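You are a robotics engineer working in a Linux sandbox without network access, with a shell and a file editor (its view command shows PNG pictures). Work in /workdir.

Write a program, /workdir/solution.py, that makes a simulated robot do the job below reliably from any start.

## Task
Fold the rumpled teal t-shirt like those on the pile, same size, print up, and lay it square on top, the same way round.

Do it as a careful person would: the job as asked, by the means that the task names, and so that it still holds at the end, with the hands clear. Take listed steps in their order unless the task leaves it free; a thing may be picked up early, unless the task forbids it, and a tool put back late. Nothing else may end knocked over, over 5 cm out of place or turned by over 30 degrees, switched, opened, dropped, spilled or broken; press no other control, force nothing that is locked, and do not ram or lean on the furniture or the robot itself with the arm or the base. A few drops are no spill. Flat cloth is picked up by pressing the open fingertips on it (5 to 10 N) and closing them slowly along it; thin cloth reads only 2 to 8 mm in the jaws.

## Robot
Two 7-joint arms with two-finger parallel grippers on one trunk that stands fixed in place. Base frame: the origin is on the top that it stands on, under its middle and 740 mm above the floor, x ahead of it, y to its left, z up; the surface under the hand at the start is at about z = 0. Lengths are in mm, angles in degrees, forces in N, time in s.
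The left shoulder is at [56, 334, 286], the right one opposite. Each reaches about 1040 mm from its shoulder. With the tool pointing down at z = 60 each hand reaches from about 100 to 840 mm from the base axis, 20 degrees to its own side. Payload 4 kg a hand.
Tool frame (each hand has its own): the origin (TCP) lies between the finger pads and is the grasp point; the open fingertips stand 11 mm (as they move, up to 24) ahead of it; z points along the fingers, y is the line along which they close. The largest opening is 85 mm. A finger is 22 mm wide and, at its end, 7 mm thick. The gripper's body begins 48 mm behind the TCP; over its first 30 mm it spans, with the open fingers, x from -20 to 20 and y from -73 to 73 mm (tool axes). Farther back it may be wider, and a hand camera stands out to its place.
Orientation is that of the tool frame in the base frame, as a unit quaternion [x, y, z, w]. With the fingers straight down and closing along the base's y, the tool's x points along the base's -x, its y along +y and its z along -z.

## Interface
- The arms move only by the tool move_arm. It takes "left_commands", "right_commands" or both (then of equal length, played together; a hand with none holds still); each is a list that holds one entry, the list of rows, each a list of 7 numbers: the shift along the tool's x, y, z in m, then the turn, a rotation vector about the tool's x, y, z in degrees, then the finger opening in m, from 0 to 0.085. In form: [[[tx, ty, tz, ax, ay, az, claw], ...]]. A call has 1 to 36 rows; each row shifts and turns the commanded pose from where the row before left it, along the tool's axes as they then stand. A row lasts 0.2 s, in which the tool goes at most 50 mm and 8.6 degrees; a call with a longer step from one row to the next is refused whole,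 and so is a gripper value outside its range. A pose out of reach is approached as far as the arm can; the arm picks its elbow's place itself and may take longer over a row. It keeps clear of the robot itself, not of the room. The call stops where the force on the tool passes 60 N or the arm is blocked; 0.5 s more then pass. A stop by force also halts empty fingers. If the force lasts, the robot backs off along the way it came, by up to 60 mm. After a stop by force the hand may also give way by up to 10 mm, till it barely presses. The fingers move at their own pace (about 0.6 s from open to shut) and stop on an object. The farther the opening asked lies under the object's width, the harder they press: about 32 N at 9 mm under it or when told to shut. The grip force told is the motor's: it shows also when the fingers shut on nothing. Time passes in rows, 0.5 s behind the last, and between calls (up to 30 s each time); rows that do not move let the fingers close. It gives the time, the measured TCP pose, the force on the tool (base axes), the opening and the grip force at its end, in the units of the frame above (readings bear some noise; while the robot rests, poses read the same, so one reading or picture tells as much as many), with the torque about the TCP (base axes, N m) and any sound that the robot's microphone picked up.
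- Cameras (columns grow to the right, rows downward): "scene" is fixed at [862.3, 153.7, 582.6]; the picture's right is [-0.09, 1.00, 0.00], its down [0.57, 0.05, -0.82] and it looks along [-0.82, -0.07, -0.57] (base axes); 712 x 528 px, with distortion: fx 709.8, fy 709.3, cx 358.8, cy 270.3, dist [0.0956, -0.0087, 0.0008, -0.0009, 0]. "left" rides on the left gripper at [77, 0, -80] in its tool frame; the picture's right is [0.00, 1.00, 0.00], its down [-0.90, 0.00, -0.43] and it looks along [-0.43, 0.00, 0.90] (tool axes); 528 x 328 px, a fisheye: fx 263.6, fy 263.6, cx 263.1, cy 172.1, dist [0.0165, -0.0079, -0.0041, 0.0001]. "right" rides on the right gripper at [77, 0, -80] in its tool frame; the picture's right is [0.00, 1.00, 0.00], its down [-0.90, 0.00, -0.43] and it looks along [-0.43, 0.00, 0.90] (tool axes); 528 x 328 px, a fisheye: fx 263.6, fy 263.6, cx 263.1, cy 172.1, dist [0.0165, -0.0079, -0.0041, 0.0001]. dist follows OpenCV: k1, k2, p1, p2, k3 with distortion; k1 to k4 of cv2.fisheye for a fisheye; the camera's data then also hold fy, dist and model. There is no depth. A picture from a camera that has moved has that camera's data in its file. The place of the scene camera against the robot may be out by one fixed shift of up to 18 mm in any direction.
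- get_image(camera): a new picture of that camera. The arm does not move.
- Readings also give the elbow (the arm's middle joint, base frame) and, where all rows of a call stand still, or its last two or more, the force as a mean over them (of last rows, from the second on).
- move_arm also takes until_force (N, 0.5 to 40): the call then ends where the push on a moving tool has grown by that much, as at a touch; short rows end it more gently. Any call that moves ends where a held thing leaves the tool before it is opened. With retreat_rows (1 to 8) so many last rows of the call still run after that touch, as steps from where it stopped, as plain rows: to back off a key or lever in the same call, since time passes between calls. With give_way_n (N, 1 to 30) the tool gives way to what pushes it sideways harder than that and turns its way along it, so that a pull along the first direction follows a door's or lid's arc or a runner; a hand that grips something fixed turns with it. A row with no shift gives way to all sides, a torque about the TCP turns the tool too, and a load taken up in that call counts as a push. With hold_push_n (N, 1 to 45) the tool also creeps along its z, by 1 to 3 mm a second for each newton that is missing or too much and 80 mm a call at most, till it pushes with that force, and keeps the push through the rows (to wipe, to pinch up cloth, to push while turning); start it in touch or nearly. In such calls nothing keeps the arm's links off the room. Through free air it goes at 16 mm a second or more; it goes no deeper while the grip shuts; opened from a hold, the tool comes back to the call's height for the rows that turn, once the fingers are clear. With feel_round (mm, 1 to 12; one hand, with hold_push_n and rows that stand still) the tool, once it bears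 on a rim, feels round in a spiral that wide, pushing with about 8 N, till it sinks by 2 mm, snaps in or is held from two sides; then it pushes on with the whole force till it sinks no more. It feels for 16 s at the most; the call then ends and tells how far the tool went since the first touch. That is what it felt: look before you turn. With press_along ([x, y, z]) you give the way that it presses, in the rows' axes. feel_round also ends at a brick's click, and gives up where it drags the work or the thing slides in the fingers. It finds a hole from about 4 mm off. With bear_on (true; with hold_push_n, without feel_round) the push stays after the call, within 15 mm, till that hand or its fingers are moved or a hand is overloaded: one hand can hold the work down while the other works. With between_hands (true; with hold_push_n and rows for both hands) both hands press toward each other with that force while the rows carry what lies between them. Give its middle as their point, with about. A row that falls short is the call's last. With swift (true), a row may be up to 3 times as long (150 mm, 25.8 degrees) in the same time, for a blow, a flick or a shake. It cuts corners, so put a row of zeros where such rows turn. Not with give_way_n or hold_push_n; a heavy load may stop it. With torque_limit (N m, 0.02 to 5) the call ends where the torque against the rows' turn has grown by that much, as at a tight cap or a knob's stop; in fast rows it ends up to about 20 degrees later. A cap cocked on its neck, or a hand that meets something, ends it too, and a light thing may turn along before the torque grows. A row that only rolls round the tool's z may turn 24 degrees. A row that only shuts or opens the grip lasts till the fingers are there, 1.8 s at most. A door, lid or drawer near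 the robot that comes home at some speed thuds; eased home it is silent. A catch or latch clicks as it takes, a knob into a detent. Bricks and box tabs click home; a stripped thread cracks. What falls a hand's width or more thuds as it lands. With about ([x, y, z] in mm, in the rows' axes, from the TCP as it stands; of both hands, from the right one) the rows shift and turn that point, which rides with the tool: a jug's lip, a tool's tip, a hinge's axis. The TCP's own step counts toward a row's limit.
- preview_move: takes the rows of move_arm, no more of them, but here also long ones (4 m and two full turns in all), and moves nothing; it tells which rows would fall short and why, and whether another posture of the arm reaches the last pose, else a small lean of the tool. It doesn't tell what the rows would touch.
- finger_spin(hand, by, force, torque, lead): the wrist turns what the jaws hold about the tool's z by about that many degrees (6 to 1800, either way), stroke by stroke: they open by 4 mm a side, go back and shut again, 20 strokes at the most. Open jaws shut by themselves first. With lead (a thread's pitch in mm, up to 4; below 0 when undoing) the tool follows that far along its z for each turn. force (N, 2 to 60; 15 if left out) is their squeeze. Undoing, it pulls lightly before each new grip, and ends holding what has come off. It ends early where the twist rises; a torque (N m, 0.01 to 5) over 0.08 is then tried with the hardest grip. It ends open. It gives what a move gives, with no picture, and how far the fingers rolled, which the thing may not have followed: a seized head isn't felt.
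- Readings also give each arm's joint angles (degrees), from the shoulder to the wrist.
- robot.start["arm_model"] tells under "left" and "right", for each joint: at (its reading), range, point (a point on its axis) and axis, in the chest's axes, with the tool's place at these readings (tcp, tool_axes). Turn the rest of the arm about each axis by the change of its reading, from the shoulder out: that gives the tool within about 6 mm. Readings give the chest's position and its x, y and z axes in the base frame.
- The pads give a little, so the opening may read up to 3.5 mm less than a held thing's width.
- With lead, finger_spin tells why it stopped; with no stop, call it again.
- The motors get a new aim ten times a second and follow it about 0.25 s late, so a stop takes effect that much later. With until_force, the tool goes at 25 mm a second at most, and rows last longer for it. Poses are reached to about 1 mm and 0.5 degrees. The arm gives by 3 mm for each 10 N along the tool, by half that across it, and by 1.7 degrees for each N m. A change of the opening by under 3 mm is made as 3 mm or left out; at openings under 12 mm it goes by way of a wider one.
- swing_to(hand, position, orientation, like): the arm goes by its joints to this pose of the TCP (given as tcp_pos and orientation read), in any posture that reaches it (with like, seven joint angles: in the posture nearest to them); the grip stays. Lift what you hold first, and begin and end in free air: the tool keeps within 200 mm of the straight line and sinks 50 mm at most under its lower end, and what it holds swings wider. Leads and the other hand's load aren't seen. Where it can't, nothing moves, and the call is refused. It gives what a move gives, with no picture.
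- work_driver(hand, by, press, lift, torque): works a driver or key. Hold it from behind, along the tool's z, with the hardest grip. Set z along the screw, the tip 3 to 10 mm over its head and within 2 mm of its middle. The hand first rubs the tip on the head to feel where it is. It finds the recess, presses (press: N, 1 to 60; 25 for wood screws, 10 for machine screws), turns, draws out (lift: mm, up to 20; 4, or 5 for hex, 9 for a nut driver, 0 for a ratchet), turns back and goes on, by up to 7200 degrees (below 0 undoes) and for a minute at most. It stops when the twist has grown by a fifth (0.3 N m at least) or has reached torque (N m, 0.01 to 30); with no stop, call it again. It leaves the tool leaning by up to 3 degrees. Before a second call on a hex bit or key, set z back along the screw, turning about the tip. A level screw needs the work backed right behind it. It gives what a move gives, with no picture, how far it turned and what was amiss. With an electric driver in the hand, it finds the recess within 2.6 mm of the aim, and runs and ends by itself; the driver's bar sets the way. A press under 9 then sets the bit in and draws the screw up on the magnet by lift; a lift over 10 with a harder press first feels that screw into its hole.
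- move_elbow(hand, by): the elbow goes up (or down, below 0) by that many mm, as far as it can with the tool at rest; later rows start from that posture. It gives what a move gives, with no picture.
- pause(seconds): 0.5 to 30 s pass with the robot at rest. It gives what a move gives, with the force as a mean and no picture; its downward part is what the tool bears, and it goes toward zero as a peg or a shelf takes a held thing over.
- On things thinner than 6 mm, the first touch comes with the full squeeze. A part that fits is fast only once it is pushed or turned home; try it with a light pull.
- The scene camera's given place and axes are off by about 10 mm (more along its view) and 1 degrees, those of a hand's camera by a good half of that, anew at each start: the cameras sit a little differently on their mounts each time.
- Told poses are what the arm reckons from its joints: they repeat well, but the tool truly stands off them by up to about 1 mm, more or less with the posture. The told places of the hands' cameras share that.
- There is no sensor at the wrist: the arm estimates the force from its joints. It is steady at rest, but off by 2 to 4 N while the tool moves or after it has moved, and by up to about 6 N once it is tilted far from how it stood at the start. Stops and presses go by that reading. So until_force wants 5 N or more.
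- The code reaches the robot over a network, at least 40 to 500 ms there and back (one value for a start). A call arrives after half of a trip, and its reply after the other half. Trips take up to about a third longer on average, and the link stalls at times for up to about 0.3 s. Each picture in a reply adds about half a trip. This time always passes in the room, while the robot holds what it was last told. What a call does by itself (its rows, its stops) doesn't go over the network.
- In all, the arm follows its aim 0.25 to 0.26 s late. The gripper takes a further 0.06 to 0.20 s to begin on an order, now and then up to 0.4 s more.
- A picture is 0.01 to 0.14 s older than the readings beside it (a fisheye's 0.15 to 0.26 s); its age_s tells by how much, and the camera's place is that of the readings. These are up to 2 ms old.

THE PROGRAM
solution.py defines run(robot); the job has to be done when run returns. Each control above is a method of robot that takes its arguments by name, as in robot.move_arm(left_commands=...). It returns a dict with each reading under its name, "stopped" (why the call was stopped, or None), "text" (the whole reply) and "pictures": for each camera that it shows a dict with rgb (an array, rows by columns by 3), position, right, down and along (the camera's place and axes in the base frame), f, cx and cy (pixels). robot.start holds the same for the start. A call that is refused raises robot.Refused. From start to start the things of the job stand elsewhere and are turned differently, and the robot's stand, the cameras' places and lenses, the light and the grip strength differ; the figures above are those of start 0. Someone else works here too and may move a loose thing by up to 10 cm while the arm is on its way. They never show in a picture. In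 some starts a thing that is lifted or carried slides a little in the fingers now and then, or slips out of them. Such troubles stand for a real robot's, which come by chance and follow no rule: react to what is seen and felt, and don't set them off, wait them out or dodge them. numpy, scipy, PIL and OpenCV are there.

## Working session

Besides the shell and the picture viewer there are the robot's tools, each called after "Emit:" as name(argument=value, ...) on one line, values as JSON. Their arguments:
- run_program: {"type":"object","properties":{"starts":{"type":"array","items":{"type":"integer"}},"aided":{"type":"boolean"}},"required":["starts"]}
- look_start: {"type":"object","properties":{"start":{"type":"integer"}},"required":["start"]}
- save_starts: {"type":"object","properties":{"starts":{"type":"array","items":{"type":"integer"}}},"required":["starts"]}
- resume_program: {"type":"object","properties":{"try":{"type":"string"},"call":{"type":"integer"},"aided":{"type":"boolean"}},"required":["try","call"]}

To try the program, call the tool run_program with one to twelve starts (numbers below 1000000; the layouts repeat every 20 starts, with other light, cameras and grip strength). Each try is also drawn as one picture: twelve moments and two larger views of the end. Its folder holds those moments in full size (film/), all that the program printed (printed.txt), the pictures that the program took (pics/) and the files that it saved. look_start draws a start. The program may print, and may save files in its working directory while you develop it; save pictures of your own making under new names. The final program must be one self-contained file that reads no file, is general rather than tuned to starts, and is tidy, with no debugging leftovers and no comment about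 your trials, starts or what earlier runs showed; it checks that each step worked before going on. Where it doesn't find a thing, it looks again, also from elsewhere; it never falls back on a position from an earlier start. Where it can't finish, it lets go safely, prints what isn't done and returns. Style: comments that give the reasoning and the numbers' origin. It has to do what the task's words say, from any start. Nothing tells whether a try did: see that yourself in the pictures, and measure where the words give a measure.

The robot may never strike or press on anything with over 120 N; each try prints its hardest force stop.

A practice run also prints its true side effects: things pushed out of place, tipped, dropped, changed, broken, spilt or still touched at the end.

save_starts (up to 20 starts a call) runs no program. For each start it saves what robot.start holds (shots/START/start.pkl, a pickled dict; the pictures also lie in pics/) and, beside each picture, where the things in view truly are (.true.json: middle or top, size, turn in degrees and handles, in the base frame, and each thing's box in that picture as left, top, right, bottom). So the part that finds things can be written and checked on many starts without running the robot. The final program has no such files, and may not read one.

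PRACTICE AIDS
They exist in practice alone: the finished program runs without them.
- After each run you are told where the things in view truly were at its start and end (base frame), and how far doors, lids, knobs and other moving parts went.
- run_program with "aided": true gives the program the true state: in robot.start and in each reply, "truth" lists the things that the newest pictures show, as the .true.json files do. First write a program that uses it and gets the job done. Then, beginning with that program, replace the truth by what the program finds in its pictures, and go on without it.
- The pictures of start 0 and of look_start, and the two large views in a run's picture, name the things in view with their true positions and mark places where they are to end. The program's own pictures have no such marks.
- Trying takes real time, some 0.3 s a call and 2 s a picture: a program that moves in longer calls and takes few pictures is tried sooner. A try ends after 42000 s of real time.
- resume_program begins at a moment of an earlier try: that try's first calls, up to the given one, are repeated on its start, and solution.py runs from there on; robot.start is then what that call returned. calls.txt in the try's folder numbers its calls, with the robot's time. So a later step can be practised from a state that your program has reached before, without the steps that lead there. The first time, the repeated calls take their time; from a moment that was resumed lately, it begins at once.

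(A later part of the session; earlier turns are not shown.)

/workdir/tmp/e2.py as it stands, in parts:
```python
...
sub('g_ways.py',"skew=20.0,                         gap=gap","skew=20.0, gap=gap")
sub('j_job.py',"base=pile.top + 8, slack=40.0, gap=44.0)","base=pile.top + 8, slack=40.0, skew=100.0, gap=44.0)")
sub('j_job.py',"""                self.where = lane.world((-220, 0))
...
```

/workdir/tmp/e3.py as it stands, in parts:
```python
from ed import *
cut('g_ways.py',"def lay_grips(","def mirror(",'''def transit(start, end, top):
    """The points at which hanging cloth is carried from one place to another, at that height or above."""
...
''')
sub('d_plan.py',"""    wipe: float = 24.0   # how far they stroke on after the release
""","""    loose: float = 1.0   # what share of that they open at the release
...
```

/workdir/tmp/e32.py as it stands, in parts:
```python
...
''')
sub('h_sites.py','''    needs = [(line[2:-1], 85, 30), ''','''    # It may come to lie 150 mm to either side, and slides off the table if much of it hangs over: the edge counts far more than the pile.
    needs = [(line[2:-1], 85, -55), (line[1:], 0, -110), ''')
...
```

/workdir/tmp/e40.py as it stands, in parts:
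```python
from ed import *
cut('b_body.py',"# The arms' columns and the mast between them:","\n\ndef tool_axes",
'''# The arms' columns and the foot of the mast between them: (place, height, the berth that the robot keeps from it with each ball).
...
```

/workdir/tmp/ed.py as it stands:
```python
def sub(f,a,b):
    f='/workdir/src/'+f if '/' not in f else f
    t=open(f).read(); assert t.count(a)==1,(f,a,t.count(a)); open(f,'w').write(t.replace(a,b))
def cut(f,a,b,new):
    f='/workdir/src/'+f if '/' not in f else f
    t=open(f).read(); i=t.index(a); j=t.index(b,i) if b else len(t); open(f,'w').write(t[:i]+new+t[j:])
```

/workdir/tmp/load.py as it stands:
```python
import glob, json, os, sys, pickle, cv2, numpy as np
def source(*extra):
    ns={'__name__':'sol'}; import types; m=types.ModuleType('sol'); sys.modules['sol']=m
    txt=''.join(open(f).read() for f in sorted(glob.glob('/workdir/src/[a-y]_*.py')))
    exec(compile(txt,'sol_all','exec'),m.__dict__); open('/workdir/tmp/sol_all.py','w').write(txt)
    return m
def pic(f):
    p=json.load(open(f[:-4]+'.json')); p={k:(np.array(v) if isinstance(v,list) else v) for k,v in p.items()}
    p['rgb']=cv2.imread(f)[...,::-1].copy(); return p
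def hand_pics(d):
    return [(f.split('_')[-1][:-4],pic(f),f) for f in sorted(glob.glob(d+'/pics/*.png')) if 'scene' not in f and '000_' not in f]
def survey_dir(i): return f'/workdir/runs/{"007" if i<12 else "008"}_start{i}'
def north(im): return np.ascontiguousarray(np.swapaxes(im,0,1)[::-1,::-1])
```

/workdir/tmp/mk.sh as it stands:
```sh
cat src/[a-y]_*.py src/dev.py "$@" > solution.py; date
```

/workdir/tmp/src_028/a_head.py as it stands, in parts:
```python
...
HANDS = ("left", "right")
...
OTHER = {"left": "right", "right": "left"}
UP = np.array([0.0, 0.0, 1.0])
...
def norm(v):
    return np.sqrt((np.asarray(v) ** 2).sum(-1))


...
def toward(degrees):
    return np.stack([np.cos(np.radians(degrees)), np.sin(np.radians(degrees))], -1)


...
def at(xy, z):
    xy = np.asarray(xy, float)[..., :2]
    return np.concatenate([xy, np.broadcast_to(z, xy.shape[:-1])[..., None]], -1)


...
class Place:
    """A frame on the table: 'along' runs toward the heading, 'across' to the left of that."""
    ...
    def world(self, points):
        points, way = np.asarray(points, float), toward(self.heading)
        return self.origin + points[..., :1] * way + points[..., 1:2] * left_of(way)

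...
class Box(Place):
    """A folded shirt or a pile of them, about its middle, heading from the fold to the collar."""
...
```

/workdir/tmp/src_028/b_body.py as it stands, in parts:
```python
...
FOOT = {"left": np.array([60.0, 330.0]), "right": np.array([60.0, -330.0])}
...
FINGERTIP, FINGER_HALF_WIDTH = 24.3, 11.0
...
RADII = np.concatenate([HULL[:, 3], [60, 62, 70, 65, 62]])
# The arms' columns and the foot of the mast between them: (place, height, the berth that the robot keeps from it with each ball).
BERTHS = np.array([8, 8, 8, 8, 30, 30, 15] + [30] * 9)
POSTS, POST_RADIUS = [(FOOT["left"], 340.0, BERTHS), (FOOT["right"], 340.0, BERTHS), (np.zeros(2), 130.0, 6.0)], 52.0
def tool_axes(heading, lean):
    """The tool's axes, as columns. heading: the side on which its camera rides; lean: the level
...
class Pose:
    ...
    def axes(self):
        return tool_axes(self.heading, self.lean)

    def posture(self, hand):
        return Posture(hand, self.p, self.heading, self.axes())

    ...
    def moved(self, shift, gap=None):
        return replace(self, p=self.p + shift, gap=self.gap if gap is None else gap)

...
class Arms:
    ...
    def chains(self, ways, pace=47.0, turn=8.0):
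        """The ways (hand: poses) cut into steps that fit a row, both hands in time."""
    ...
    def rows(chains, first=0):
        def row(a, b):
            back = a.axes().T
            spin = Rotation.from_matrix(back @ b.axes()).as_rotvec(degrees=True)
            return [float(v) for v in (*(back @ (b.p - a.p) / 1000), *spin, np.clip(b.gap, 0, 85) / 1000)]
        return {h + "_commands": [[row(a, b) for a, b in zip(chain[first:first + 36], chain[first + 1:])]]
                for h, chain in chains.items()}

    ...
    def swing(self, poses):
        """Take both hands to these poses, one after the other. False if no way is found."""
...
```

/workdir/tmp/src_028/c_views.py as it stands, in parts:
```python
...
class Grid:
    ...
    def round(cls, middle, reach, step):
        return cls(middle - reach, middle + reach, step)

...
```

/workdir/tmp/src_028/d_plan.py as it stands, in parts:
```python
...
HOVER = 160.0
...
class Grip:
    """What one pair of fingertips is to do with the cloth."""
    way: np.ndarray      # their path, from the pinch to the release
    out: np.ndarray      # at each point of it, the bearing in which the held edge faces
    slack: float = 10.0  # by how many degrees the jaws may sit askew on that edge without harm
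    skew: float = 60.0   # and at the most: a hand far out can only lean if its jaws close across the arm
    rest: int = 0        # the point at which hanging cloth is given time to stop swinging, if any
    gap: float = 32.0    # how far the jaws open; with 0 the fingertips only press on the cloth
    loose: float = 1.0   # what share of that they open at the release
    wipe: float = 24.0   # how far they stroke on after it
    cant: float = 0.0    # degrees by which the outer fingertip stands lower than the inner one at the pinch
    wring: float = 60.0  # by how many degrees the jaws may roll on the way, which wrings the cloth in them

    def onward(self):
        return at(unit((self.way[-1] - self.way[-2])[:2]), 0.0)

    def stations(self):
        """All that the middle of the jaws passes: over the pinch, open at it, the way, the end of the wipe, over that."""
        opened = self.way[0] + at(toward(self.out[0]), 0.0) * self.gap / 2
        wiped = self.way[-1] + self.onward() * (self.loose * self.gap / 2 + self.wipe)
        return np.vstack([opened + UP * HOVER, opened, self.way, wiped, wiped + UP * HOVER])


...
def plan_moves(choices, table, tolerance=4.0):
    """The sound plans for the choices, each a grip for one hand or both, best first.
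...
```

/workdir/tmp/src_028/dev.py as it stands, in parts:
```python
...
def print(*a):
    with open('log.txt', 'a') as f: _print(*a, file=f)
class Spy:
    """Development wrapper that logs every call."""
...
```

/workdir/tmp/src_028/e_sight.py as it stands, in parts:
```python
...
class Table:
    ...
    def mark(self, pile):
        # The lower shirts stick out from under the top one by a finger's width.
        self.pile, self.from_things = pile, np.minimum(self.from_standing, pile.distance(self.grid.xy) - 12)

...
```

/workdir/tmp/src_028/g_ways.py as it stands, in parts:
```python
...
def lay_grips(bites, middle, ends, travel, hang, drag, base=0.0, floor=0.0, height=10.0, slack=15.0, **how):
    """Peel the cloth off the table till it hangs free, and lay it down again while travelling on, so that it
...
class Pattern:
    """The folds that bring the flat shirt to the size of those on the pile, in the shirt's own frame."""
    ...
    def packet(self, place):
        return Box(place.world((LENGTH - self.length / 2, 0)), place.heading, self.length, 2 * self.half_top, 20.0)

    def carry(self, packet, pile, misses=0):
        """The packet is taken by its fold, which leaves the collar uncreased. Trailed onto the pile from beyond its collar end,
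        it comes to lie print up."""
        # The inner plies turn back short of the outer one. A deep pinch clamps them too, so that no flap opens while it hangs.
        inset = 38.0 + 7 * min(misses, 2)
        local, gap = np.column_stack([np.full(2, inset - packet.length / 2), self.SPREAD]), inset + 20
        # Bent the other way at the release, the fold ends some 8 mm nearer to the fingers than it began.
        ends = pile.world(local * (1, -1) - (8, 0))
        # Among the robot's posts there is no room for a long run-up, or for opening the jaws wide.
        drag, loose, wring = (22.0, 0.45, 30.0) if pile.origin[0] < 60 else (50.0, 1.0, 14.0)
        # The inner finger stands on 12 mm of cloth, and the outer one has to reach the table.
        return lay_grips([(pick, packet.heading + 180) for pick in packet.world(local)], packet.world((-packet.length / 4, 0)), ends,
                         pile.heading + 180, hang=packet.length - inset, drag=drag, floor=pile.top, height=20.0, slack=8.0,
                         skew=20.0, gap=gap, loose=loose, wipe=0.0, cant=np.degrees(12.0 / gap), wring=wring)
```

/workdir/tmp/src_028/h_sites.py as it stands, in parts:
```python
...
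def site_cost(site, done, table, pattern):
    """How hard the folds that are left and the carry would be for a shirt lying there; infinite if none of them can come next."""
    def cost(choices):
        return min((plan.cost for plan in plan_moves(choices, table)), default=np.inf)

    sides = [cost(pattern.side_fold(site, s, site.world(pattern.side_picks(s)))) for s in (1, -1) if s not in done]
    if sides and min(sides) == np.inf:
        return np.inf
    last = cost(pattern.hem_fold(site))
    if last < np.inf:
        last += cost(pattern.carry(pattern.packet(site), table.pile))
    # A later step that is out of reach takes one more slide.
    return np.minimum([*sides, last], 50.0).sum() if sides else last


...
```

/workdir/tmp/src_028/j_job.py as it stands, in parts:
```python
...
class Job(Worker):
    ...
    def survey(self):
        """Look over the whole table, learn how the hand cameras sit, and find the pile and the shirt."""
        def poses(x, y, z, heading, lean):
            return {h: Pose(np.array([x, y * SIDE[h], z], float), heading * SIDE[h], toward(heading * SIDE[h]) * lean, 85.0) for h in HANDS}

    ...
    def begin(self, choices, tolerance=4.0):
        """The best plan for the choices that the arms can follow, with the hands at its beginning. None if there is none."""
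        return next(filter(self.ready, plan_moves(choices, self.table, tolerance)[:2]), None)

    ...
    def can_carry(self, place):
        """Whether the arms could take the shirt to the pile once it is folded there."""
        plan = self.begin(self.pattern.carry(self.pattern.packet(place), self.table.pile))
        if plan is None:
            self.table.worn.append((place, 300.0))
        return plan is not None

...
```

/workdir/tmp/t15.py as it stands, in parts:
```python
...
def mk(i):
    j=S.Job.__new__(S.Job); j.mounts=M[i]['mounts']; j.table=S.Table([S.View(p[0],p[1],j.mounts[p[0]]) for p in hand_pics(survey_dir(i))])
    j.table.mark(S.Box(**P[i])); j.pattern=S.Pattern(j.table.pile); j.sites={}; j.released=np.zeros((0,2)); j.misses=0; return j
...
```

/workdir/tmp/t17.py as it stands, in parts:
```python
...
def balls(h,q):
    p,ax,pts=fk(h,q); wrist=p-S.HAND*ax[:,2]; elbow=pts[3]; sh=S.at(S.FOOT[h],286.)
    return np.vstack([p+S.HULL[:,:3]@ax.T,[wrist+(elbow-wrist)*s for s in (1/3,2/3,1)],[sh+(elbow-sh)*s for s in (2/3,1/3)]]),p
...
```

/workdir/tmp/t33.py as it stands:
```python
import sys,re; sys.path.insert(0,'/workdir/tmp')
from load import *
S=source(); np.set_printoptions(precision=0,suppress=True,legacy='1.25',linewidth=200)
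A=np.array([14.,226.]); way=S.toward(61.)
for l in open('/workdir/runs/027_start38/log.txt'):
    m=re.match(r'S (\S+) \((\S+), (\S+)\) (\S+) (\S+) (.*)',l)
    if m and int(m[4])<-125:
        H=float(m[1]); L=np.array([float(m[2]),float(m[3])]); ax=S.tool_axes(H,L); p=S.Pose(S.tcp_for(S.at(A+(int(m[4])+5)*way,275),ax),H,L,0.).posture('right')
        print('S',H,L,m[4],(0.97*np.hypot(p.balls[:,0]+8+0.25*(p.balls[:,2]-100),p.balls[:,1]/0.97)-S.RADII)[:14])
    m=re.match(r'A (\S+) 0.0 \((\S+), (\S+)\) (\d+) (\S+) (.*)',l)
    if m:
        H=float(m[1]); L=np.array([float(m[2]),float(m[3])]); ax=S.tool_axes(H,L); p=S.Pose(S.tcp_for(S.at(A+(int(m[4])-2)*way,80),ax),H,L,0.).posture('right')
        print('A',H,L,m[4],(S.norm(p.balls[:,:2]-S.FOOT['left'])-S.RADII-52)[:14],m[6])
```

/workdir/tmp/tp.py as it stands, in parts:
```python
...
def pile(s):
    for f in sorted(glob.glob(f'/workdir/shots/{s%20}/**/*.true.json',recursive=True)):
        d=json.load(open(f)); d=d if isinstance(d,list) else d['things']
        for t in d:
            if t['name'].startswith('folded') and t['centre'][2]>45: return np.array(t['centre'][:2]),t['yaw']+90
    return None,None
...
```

View /workdir/tmp/a.png

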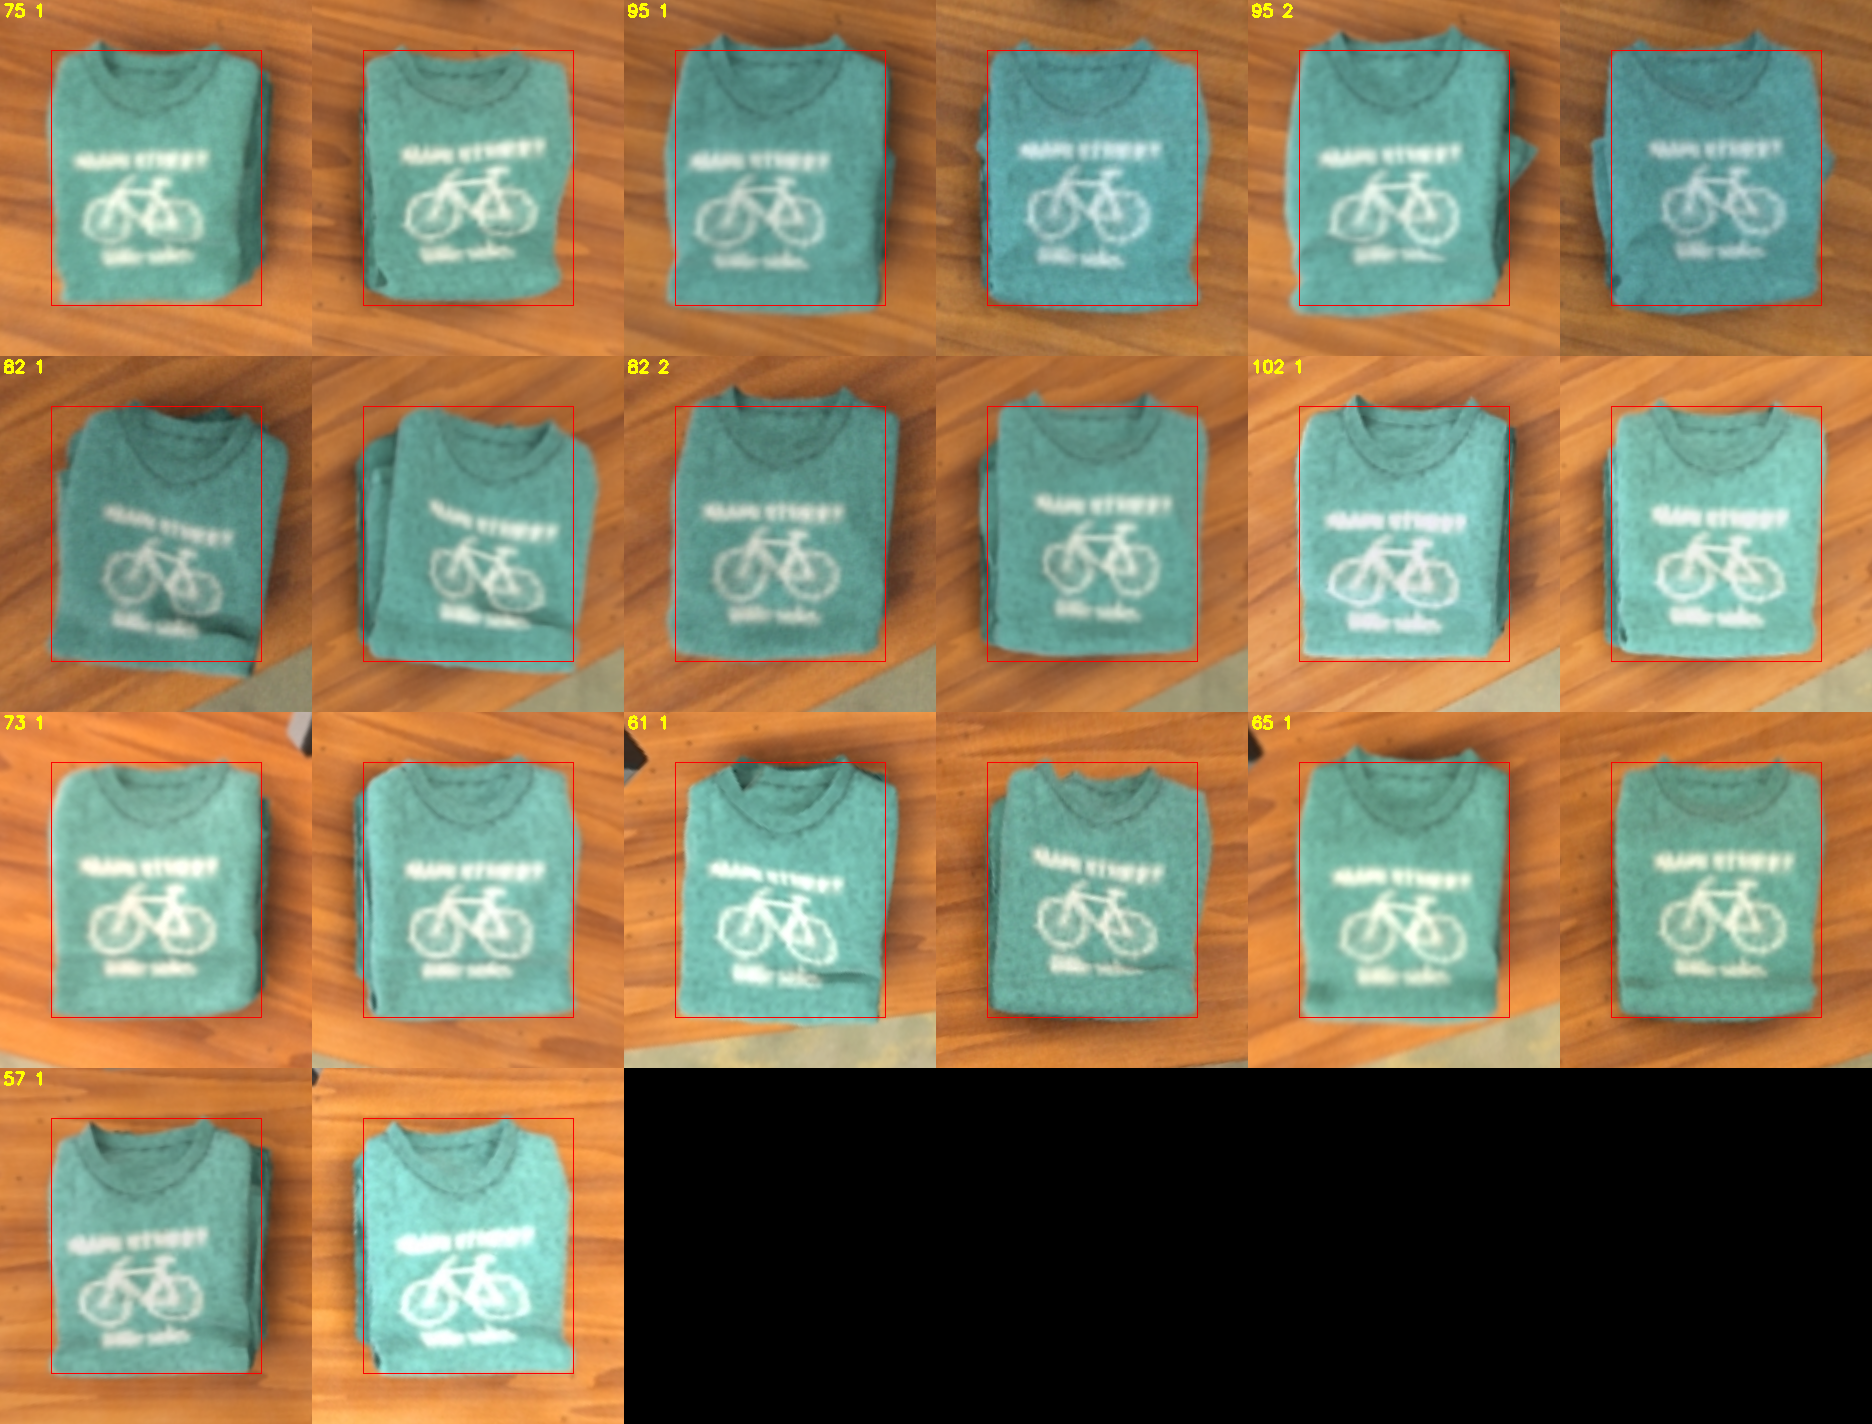

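```bash
cd /workdir/tmp && cat > t38.py <<'EOF'
import sys,re; sys.path.insert(0,'/workdir/tmp')
from t28 import *
np.set_printoptions(linewidth=200)
j=mk(18); T=j.table; T.mark(S.Box(np.array([-85.3,193.3]),-118.24,223.87,185.7,57.)); P=S.Pattern(T.pile)
def one(a):
    site,short=a; place=S.Place(np.array(site[:2]),site[2]); out=f'{a}'
    for p in S.plan_moves(P.carry(P.packet(place),T.pile),T)[:2]:
        out+=f'\n  cost {p.cost:.0f} {list(p.turns.items())}'
        for h in S.HANDS:
            for k in (-3,-2,-1):
                q=p.poses[h][k]; b=q.posture(h).balls
                out+=f'\n    {h[0]}{k} p{q.p} H{q.heading:.0f} L{q.lean} gaps {(S.norm(b[:11,:2]-S.FOOT["left"])-S.RADII[:11]-52)} z{b[[6,8,9],2]} rad {q.posture(h).radius:.0f}'
    return out
print('\n'.join(Pool(2).map(one,[((414.1,-285.3,114.04),12),((517.7,-238.9,136.96),157)],1)))
EOF
export OMP_NUM_THREADS=1; python3 t38.py; python3 t33.py | grep ^A | cut -c1-130
```

```text
((414.1, -285.3, 114.04), 12)
  cost 11 [('left', -3), ('right', -3)]
    l-3 p[-111.  296.  103.] H-30 L[12.  2.] gaps [119.  91. 133.  89. 100. 161.  67.  78. 110. 122. 127.] z[198. 273. 337.] rad 241
    l-2 p[-105.  308.  103.] H-30 L[12.  2.] gaps [110.  84. 124.  82.  92. 154.  56.  68. 102. 114. 119.] z[198. 273. 337.] rad 233
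    l-1 p[-101.  309.  262.] H-29 L[ 4. -1.] gaps [105.  79. 111.  72.  73. 135.  37.  39.  74.  76.  72.] z[353. 437. 501.] rad 186
    r-3 p[ 13. 226. 102.] H-31 L[-0. 18.] gaps [65. 24. 87. 21. 48. 75. 91. 82. 64. 81. 93.] z[170. 268. 330.] rad 461
    r-2 p[ 19. 238. 102.] H-31 L[-0. 18.] gaps [52. 11. 74.  8. 35. 62. 80. 71. 51. 69. 80.] z[170. 268. 330.] rad 472
    r-1 p[ 19. 239. 262.] H-29 L[ 0. 14.] gaps [51.  8. 69.  1. 26. 56. 71. 56. 37. 50. 57.] z[336. 432. 495.] rad 497
  cost 11 [('right', -3), ('left', -3)]
    l-3 p[ 19. 222. 103.] H-34 L[-17.  31.] gaps [ 67.  27.  93.  34.  66.  85. 109. 118.  94. 126. 153.] z[133. 246. 299.] rad 267
    l-2 p[ 25. 233. 103.] H-34 L[-17.  31.] gaps [ 54.  14.  80.  22.  54.  72. 100. 108.  83. 115. 143.] z[133. 246. 299.] rad 257
    l-1 p[ 23. 237. 263.] H-30 L[-10.  20.] gaps [51.  9. 72.  7. 34. 56. 84. 77. 52. 72. 87.] z[317. 424. 484.] rad 201
    r-3 p[-104.  294.  102.] H-31 L[-3.  8.] gaps [112.  82. 116.  66.  69. 125.  51.  44.  65.  64.  55.] z[177. 275. 340.] rad 599
    r-2 p[-98. 305. 102.] H-31 L[-3.  8.] gaps [103.  74. 106.  59.  60. 117.  39.  32.  55.  54.  44.] z[177. 275. 340.] rad 608
    r-1 p[-99. 306. 262.] H-29 L[-0.  6.] gaps [104.  77. 109.  64.  65. 125.  38.  35.  63.  63.  55.] z[342. 436. 500.] rad 623
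((517.7, -238.9, 136.96), 157)
  cost 11 [('right', -3), ('left', -3)]
    l-3 p[ 19. 222. 103.] H-34 L[-17.  30.] gaps [ 67.  27.  93.  34.  65.  84. 109. 118.  94. 125. 153.] z[133. 246. 299.] rad 267
    l-2 p[ 26. 233. 103.] H-34 L[-17.  30.] gaps [ 54.  14.  80.  22.  54.  72. 100. 108.  83. 115. 143.] z[133. 246. 299.] rad 257
    l-1 p[ 23. 237. 263.] H-30 L[-10.  19.] gaps [51.  9. 71.  6. 33. 53. 83. 75. 49. 68. 82.] z[318. 425. 486.] rad 196
    r-3 p[-104.  294.  102.] H-31 L[-3.  8.] gaps [112.  82. 116.  66.  68. 124.  49.  42.  64.  62.  53.] z[178. 275. 340.] rad 601
    r-2 p[-98. 305. 102.] H-31 L[-3.  8.] gaps [103.  74. 106.  59.  59. 116.  37.  30.  54.  52.  42.] z[178. 275. 340.] rad 611
    r-1 p[-99. 306. 262.] H-29 L[-1.  7.] gaps [103.  76. 108.  63.  64. 123.  38.  34.  61.  61.  53.] z[340. 435. 500.] rad 615
A -30.0 [-25.  15.] 25 [ 44.   2.  58.  -1.  21.  30.  82.  76.  40.  64.  84. 144. 207. 267.] the arm would meet the robot's body
A -30.0 [-40.  15.] 35 [ 32.  -9.  48.  -2.  23.  28.  81.  88.  54.  91. 125. 161. 206. 253.] the arm would meet the robot's body
A -70.0 [-25.  15.] 35 [ 26.   3.  35.  12.  14.   5.  97.  80.  34.  59.  79. 139. 202. 263.] the arm would meet the robot's body
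A 10.0 [-15.  25.] 40 [ 33.  -4.  59.  -2.  29.  72.  46.  57.  54.  81. 104. 167. 228. 284.] the arm would meet the robot's body
A 10.0 [-25.  25.] 40 [ 32.  -5.  58.  -3.  31.  69.  52.  68.  60.  92. 121. 174. 227. 277.] the arm would meet the robot's body
A 10.0 [-25.  15.] 20 [ 47.   8.  64.  -1.  25.  63.  48.  54.  44.  67.  86. 147. 209. 269.] the arm would meet the robot's body
A 10.0 [-40.  15.] 20 [ 46.   5.  64.  -1.  31.  64.  54.  73.  60.  96. 129. 166. 211. 257.] the arm would meet the robot's body
A 150.0 [-25.  15.] 25 [  2.  44.  -1.  58.  21.  78.  13.  12.  40.  64.  84. 144. 207. 267.] the arm would meet the robot's body
A 150.0 [-40.  15.] 35 [ -9.  32.  -2.  48.  23.  83.  -8.  18.  54.  91. 125. 161. 206. 253.] the arm would meet the robot's body
A 110.0 [-15.  25.] 35 [  9.  33.  22.  52.  33. 100. -16.  15.  58.  85. 107. 171. 232. 288.] the arm would meet the other arm
A 110.0 [-25.  25.] 30 [ 12.  37.  27.  53.  38. 106. -17.  23.  66.  98. 126. 179. 232. 281.] the arm would meet the other arm
A 110.0 [-35.  25.] 30 [ 11.  35.  29.  51.  41. 108. -16.  33.  75. 113. 148. 188. 231. 272.] the arm would meet the other arm
A 110.0 [-25.  15.] 0 [ 34.  61.  37.  69.  42. 109. -10.  12.  58.  79.  97. 158. 219. 277.] the arm would meet the other arm
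A 110.0 [-40.  15.] 0 [ 33.  58.  38.  64.  45. 113. -13.  27.  71. 104. 134. 174. 218. 263.] the arm would meet the robot's body
A 190.0 [-15.  25.] 40 [ -4.  33.  -2.  59.  29.  61.  74.  65.  54.  81. 104. 167. 228. 284.] the arm would meet the robot's body
A 190.0 [-25.  25.] 40 [ -5.  32.  -3.  58.  31.  67.  67.  63.  60.  92. 121. 174. 227. 277.] the arm would meet the robot's body
A 190.0 [-25.  15.] 20 [  8.  47.  -1.  64.  25.  59.  68.  49.  44.  67.  86. 147. 209. 269.] the arm would meet the robot's body
A 190.0 [-40.  15.] 25 [  1.  41.  -5.  60.  28.  69.  54.  51.  58.  94. 127. 165. 209. 256.] the arm would meet the robot's body
```

```bash
cd /workdir && cat > dev/x6.py <<'EOF'

import re as _re2
np.set_printoptions(precision=0,suppress=True,legacy='1.25',linewidth=200)
def _prev(arms,ways):
    ch=arms.chains(ways,pace=1000.,turn=60.)
    t=arms.robot._r.preview_move(**arms.rows(ch))['text']
    return ch,[(m[0],int(m[1]),m[2],float(m[3])) for m in _re2.findall(r'(left|right) hand would fall short: row (\d+)[^(]*\(row \d+: ([^;]*); short by ([\d.]+)',t)]
def _gaps(h,q): return norm(q.posture(h).balls[:11,:2]-FOOT['left'])-RADII[:11]-52
def run(robot):
    job=Job(Spy(robot)); job.survey(); T=job.table; P=Pattern(T.pile); arms=job.arms; on=at(toward(T.pile.heading+180),0.)
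    place=Place(np.array([300.,-384.]),78.)
    for plan in plan_moves(P.carry(P.packet(place),T.pile),T)[:2]:
        print('PLAN',round(plan.cost),plan.turns,arms.swing({h:w[0] for h,w in plan.poses.items()}))
        print('whole',_prev(arms,{h:w[1:] for h,w in plan.poses.items()})[1])
        near=min(HANDS,key=lambda h:norm(plan.poses[h][-3].p[:2]-FOOT['left'])); far=OTHER[near]
        e=plan.poses[near][-3]; tip=e.p+FINGERTIP*e.axes()[:,2]
        for dH in (0,-20,20):
          for dl in [(0,0),(0,8),(0,16),(-12,0),(-12,8),(-24,8),(10,8)]:
            L=e.lean+dl; ax=tool_axes(e.heading+dH,L); Q=lambda s,z=0:Pose(tip-FINGERTIP*ax[:,2]+on*s+UP*z,e.heading+dH,L,0.)
            w={h:list(v[1:-4]) for h,v in plan.poses.items()}; n=len(w[near])
            w[near]+=[Q(-25,15)]+[Q(s) for s in range(-10,46,5)]; w[far]+=[plan.poses[far][-4]]+[plan.poses[far][-3]]*12
            ch,r=_prev(arms,w); o=f'{near} dH{dH} L{L} '
            for h,row,why_,short in r[:2]:
                q=ch[h][row]; o+=f'| {h} row{row-n} s={(q.p+FINGERTIP*q.axes()[:,2]-tip)@on-short:.0f} {why_[18:]} {_gaps(h,q.moved(-on*short))}'
            print(o)
            if dH==0:
                w={h:list(v[1:-4]) for h,v in plan.poses.items()}
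                w[near]+=[Q(-25,15)]+[Q(0,z) for z in range(0,181,15)]; w[far]+=[plan.poses[far][-4]]+[plan.poses[far][-3].moved(UP*z) for z in range(0,181,15)]
                ch,r=_prev(arms,w); o='   rise '
                for h,row,why_,short in r[:2]:
                    q=ch[h][row]; o+=f'| {h} row{row-n} z={q.p[2]-short:.0f} {why_[18:]} {_gaps(h,q)}'
                print(o)
EOF
bash tmp/mk.sh dev/x6.py
```

```text
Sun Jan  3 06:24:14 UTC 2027
```

Emit:
run_program(starts=[38], aided=true)

```text
start 38: the program ran to its end; ended at 77 s after 58 calls; force stops 0; side effects: none; picture: runs/029_start38/film.png
truly, at the start (base frame, mm): toddler t-shirt middle [210.0, 70.0, 26.0], its own corners (two of the hem, then the upper outer ends) [[191.0, 70.0, 1.0], [243.0, 29.0, 1.0], [276.0, 3.0, 5.0], [122.0, 116.0, 1.0]], the middle of its top edge [251.0, -37.0, 1.0], 24% lying open
truly, at the end (base frame, mm): toddler t-shirt middle [210.0, 70.0, 26.0], its own corners (two of the hem, then the upper outer ends) [[191.0, 70.0, 1.0], [243.0, 29.0, 1.0], [276.0, 3.0, 5.0], [122.0, 116.0, 1.0]], the middle of its top edge [251.0, -37.0, 1.0], 24% lying open
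```

```bash
cd /workdir && grep -v '^  #' runs/029_start38/log.txt | cut -c1-220; cat runs/029_start38/printed.txt | tail -5
```

```text
PILE Box(origin=array([-85., 195.]), heading=-117.75854110717773, length=222.23089599609375, width=186.3218536376953, top=56.0)
PLAN 16 {'right': -3, 'left': -3} True
whole [('left', 18, "the arm would meet the robot's body", 153.0), ('right', 8, 'the arm would meet the other arm', 22.0)]
left dH0 L[-19.  32.] | left row7 s=12  the robot's body [ 54.  14.  81.  22.  55.  75.  98. 109.  86. 119. 149.]| right row-6 s=-23  the other arm [ 82.  40.  92.  27.  44.  57. 104.  81.  48.  56.  59.]
   rise | right row-6 z=270  the other arm [61. 19. 71.  8. 25. 36. 89. 66. 30. 40. 44.]
left dH0 L[-19.  40.] | left row9 s=18  the robot's body [ 51.  13.  83.  29.  65.  88. 100. 121. 103. 143. 180.]| right row-6 s=-23  the other arm [ 82.  40.  92.  27.  44.  57. 104.  81.  48.  56.  59.]
   rise | right row-6 z=270  the other arm [61. 19. 71.  8. 25. 36. 89. 66. 30. 40. 44.]
left dH0 L[-19.  48.] | left row10 s=24  the robot's body [ 46.  12.  83.  34.  73. 100. 101. 131. 117. 164. 207.]| right row-6 s=-23  the other arm [ 82.  40.  92.  27.  44.  57. 104.  81.  48.  56.  59.]
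   rise | right row-6 z=270  the other arm [61. 19. 71.  8. 25. 36. 89. 66. 30. 40. 44.]
left dH0 L[-31.  32.] | left row7 s=9  the robot's body [ 55.  15.  81.  24.  57.  75.  99. 115.  92. 130. 166.]| right row-6 s=-23  the other arm [ 82.  40.  92.  27.  44.  57. 104.  81.  48.  56.  59.]
   rise | right row-6 z=270  the other arm [61. 19. 71.  8. 25. 36. 89. 66. 30. 40. 44.]
left dH0 L[-31.  40.] | left row8 s=14  the robot's body [ 53.  14.  84.  31.  67.  89. 100. 126. 108. 152. 194.]| right row-6 s=-23  the other arm [ 82.  40.  92.  27.  44.  57. 104.  81.  48.  56.  59.]
   rise | right row-6 z=270  the other arm [61. 19. 71.  8. 25. 36. 89. 66. 30. 40. 44.]
left dH0 L[-43.  40.] | left row7 s=11  the robot's body [ 54.  15.  84.  32.  70.  92.  98. 130. 114. 163. 210.]| right row-6 s=-23  the other arm [ 82.  40.  92.  27.  44.  57. 104.  81.  48.  56.  59.]
   rise | right row-6 z=270  the other arm [61. 19. 71.  8. 25. 36. 89. 66. 30. 40. 44.]
left dH0 L[-9. 40.] | left row9 s=21  the robot's body [ 49.  12.  83.  28.  65.  91.  99. 118. 101. 140. 175.]| right row-6 s=-23  the other arm [ 82.  40.  92.  27.  44.  57. 104.  81.  48.  56.  59.]
   rise | right row-6 z=270  the other arm [61. 19. 71.  8. 25. 36. 89. 66. 30. 40. 44.]
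left dH-20 L[-19.  32.] | left row8 s=16  the robot's body [ 49.  13.  73.  26.  52.  60. 109. 115.  82. 116. 146.]| right row-6 s=-23  the other arm [ 82.  40.  92.  27.  44.  57. 104.  81.  48.  56.  59.]
left dH-20 L[-19.  40.] | left row9 s=21  the robot's body [ 47.  13.  77.  32.  62.  74. 111. 127. 100. 141. 178.]| right row-6 s=-23  the other arm [ 82.  40.  92.  27.  44.  57. 104.  81.  48.  56.  59.]
left dH-20 L[-19.  48.] | left row10 s=26  the robot's body [ 44.  12.  79.  38.  71.  88. 110. 137. 115. 162. 206.]| right row-6 s=-23  the other arm [ 82.  40.  92.  27.  44.  57. 104.  81.  48.  56.  59.]
left dH-20 L[-31.  32.] | left row8 s=14  the robot's body [ 49.  13.  72.  27.  53.  60. 109. 120.  88. 127. 163.]| right row-6 s=-23  the other arm [ 82.  40.  92.  27.  44.  57. 104.  81.  48.  56.  59.]
left dH-20 L[-31.  40.] | left row9 s=17  the robot's body [ 49.  14.  77.  34.  65.  76. 111. 132. 106. 150. 192.]| right row-6 s=-23  the other arm [ 82.  40.  92.  27.  44.  57. 104.  81.  48.  56.  59.]
left dH-20 L[-43.  40.] | left row8 s=15  the robot's body [ 49.  14.  77.  35.  67.  80. 109. 135. 112. 161. 208.]| right row-6 s=-23  the other arm [ 82.  40.  92.  27.  44.  57. 104.  81.  48.  56.  59.]
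left dH-20 L[-9. 40.] | left row10 s=23  the robot's body [ 46.  13.  78.  32.  63.  78. 111. 126.  99. 138. 173.]| right row-6 s=-23  the other arm [ 82.  40.  92.  27.  44.  57. 104.  81.  48.  56.  59.]
left dH20 L[-19.  32.] | left row7 s=12  the robot's body [ 54.  14.  82.  20.  55.  89.  81.  97.  86. 119. 149.]| right row-6 s=-23  the other arm [ 82.  40.  92.  27.  44.  57. 104.  81.  48.  56.  59.]
left dH20 L[-19.  40.] | left row9 s=17  the robot's body [ 51.  14.  84.  27.  66. 101.  86. 111. 103. 144. 181.]| right row-6 s=-23  the other arm [ 82.  40.  92.  27.  44.  57. 104.  81.  48.  56.  59.]
left dH20 L[-19.  48.] | left row11 s=23  the robot's body [ 46.  14.  84.  34.  74. 112.  89. 123. 118. 165. 208.]| right row-6 s=-23  the other arm [ 82.  40.  92.  27.  44.  57. 104.  81.  48.  56.  59.]
left dH20 L[-31.  32.] | left row7 s=9  the robot's body [ 55.  15.  82.  21.  57.  87.  82. 105.  92. 130. 166.]| right row-6 s=-23  the other arm [ 82.  40.  92.  27.  44.  57. 104.  81.  48.  56.  59.]
left dH20 L[-31.  40.] | left row8 s=14  the robot's body [ 52.  15.  84.  28.  67. 100.  86. 117. 108. 152. 194.]| right row-6 s=-23  the other arm [ 82.  40.  92.  27.  44.  57. 104.  81.  48.  56.  59.]
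left dH20 L[-43.  40.] | left row8 s=11  the robot's body [ 54.  15.  84.  30.  70. 102.  84. 122. 114. 163. 210.]| right row-6 s=-23  the other arm [ 82.  40.  92.  27.  44.  57. 104.  81.  48.  56.  59.]
left dH20 L[-9. 40.] | left row10 s=21  the robot's body [ 48.  13.  82.  27.  65. 103.  83. 106. 101. 140. 175.]| right row-6 s=-23  the other arm [ 82.  40.  92.  27.  44.  57. 104.  81.  48.  56.  59.]
```

```bash
cd /workdir/tmp && python3 - <<'EOF'
from ed import *
sub('b_body.py',"BERTHS = np.array([8, 8, 8, 8, 30, 30, 15] + [30] * 9)","BERTHS = np.array([20, 20, 22, 22, 36, 30, 20] + [36] * 9)")
cut('g_ways.py',"        # The inner plies turn back short",None,
'''        # The inner plies turn back short of the outer one. A deep pinch clamps them too, so that no flap opens while it hangs.
        inset, drag, how = 38.0 + 7 * min(misses, 2), 50.0, dict(wring=14.0)
        if pile.origin[0] < 60:
            # Among the robot's posts there is room neither for a long way nor for opening the jaws wide.
            inset, drag, how = 52.0, 22.0, dict(wring=30.0, loose=0.35)
        local, gap = np.column_stack([np.full(2, inset - packet.length / 2), self.SPREAD]), inset + 20
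        # Bent the other way at the release, the fold ends some 8 mm nearer to the fingers than it began.
        ends = pile.world(local * (1, -1) - (8, 0))
        # The inner finger stands on 12 mm of cloth, and the outer one has to reach the table.
        return lay_grips([(pick, packet.heading + 180) for pick in packet.world(local)], packet.world((-packet.length / 4, 0)), ends,
                         pile.heading + 180, hang=packet.length - inset, drag=drag, floor=pile.top, height=20.0, slack=8.0,
                         skew=20.0, gap=gap, wipe=0.0, cant=np.degrees(12.0 / gap), **how)
''')
sub('d_plan.py',"wiped, wiped + UP * HOVER])","wiped, wiped + UP * HOVER - self.onward() * 50 * (1 - self.loose)])")
sub('d_plan.py',"# what share of that they open at the release","# what share of that they open at the release; the less, the more they back off as they rise")
sub('h_sites.py',"""    def cost(choices):
        return min((plan.cost for plan in plan_moves(choices, table)), default=np.inf)""","""    def cost(choices, tolerance=4.0):
        return min((plan.cost for plan in plan_moves(choices, table, tolerance)), default=np.inf)""")
sub('h_sites.py',"cost(pattern.carry(pattern.packet(site), table.pile))","cost(pattern.carry(pattern.packet(site), table.pile), 7.0)")
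sub('j_job.py',"self.begin(self.pattern.carry(self.pattern.packet(place), self.table.pile))","self.begin(self.pattern.carry(self.pattern.packet(place), self.table.pile), 7.0)")
EOF
cd /workdir; cat > dev/x7.py <<'EOF'

import re as _re2
np.set_printoptions(precision=0,suppress=True,legacy='1.25',linewidth=200)
def _prev(arms,ways):
    ch=arms.chains(ways,pace=1000.,turn=60.)
    t=arms.robot._r.preview_move(**arms.rows(ch))['text']
    return ch,[(m[0],int(m[1]),m[2][18:],float(m[3])) for m in _re2.findall(r'(left|right) hand would fall short: row (\d+)[^(]*\(row \d+: ([^;]*); short by ([\d.]+)',t)]
def _gaps(h,q): return norm(q.posture(h).balls[:11,:2]-FOOT['left'])-RADII[:11]-52
def run(robot):
    job=Job(Spy(robot)); job.survey(); T=job.table; P=Pattern(T.pile); arms=job.arms
    for site in [(284,-336,66),(300,-384,78),(332,-416,96),(414,-285,114),(590,-355,148),(204,-288,354),(188,-64,312)]:
        place=Place(np.array(site[:2],float),site[2])
        for plan in plan_moves(P.carry(P.packet(place),T.pile),T,12.)[:3]:
            ok=arms.swing({h:w[0] for h,w in plan.poses.items()})
            ch,r=_prev(arms,{h:w[1:] for h,w in plan.poses.items()}) if ok else (None,[])
            print('PLAN',site,round(plan.cost),round(plan.fault,1),plan.turns,ok,r,*[f'{h[0]} H{w[-3].heading:.0f} L{w[-3].lean} @10 L{w[10].lean}' for h,w in plan.poses.items()],*[_gaps(h,ch[h][row]) for h,row,_,_ in r if row>14])
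EOF
bash tmp/mk.sh dev/x7.py
```

```text
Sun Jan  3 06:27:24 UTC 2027
```

Emit:
run_program(starts=[38,58], aided=true)

```text
start 38: the program ran to its end; ended at 300 s after 111 calls; force stops 0; side effects: none; picture: runs/030_start38/film.png
truly, at the start (base frame, mm): toddler t-shirt middle [210.0, 70.0, 26.0], its own corners (two of the hem, then the upper outer ends) [[191.0, 70.0, 1.0], [243.0, 29.0, 1.0], [276.0, 3.0, 5.0], [122.0, 116.0, 1.0]], the middle of its top edge [251.0, -37.0, 1.0], 24% lying open
truly, at the end (base frame, mm): toddler t-shirt middle [210.0, 70.0, 26.0], its own corners (two of the hem, then the upper outer ends) [[191.0, 70.0, 1.0], [243.0, 29.0, 1.0], [276.0, 3.0, 5.0], [122.0, 116.0, 1.0]], the middle of its top edge [251.0, -37.0, 1.0], 24% lying open

start 58: the program ran to its end; ended at 292 s after 111 calls; force stops 0; side effects: none; picture: runs/030_start58/film.png
truly, at the start (base frame, mm): toddler t-shirt middle [210.0, 70.0, 26.0], its own corners (two of the hem, then the upper outer ends) [[191.0, 70.0, 1.0], [243.0, 29.0, 1.0], [276.0, 3.0, 5.0], [122.0, 116.0, 1.0]], the middle of its top edge [251.0, -37.0, 1.0], 24% lying open
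truly, at the end (base frame, mm): toddler t-shirt middle [210.0, 70.0, 26.0], its own corners (two of the hem, then the upper outer ends) [[191.0, 70.0, 1.0], [243.0, 29.0, 1.0], [276.0, 3.0, 5.0], [122.0, 116.0, 1.0]], the middle of its top edge [251.0, -37.0, 1.0], 24% lying open
```

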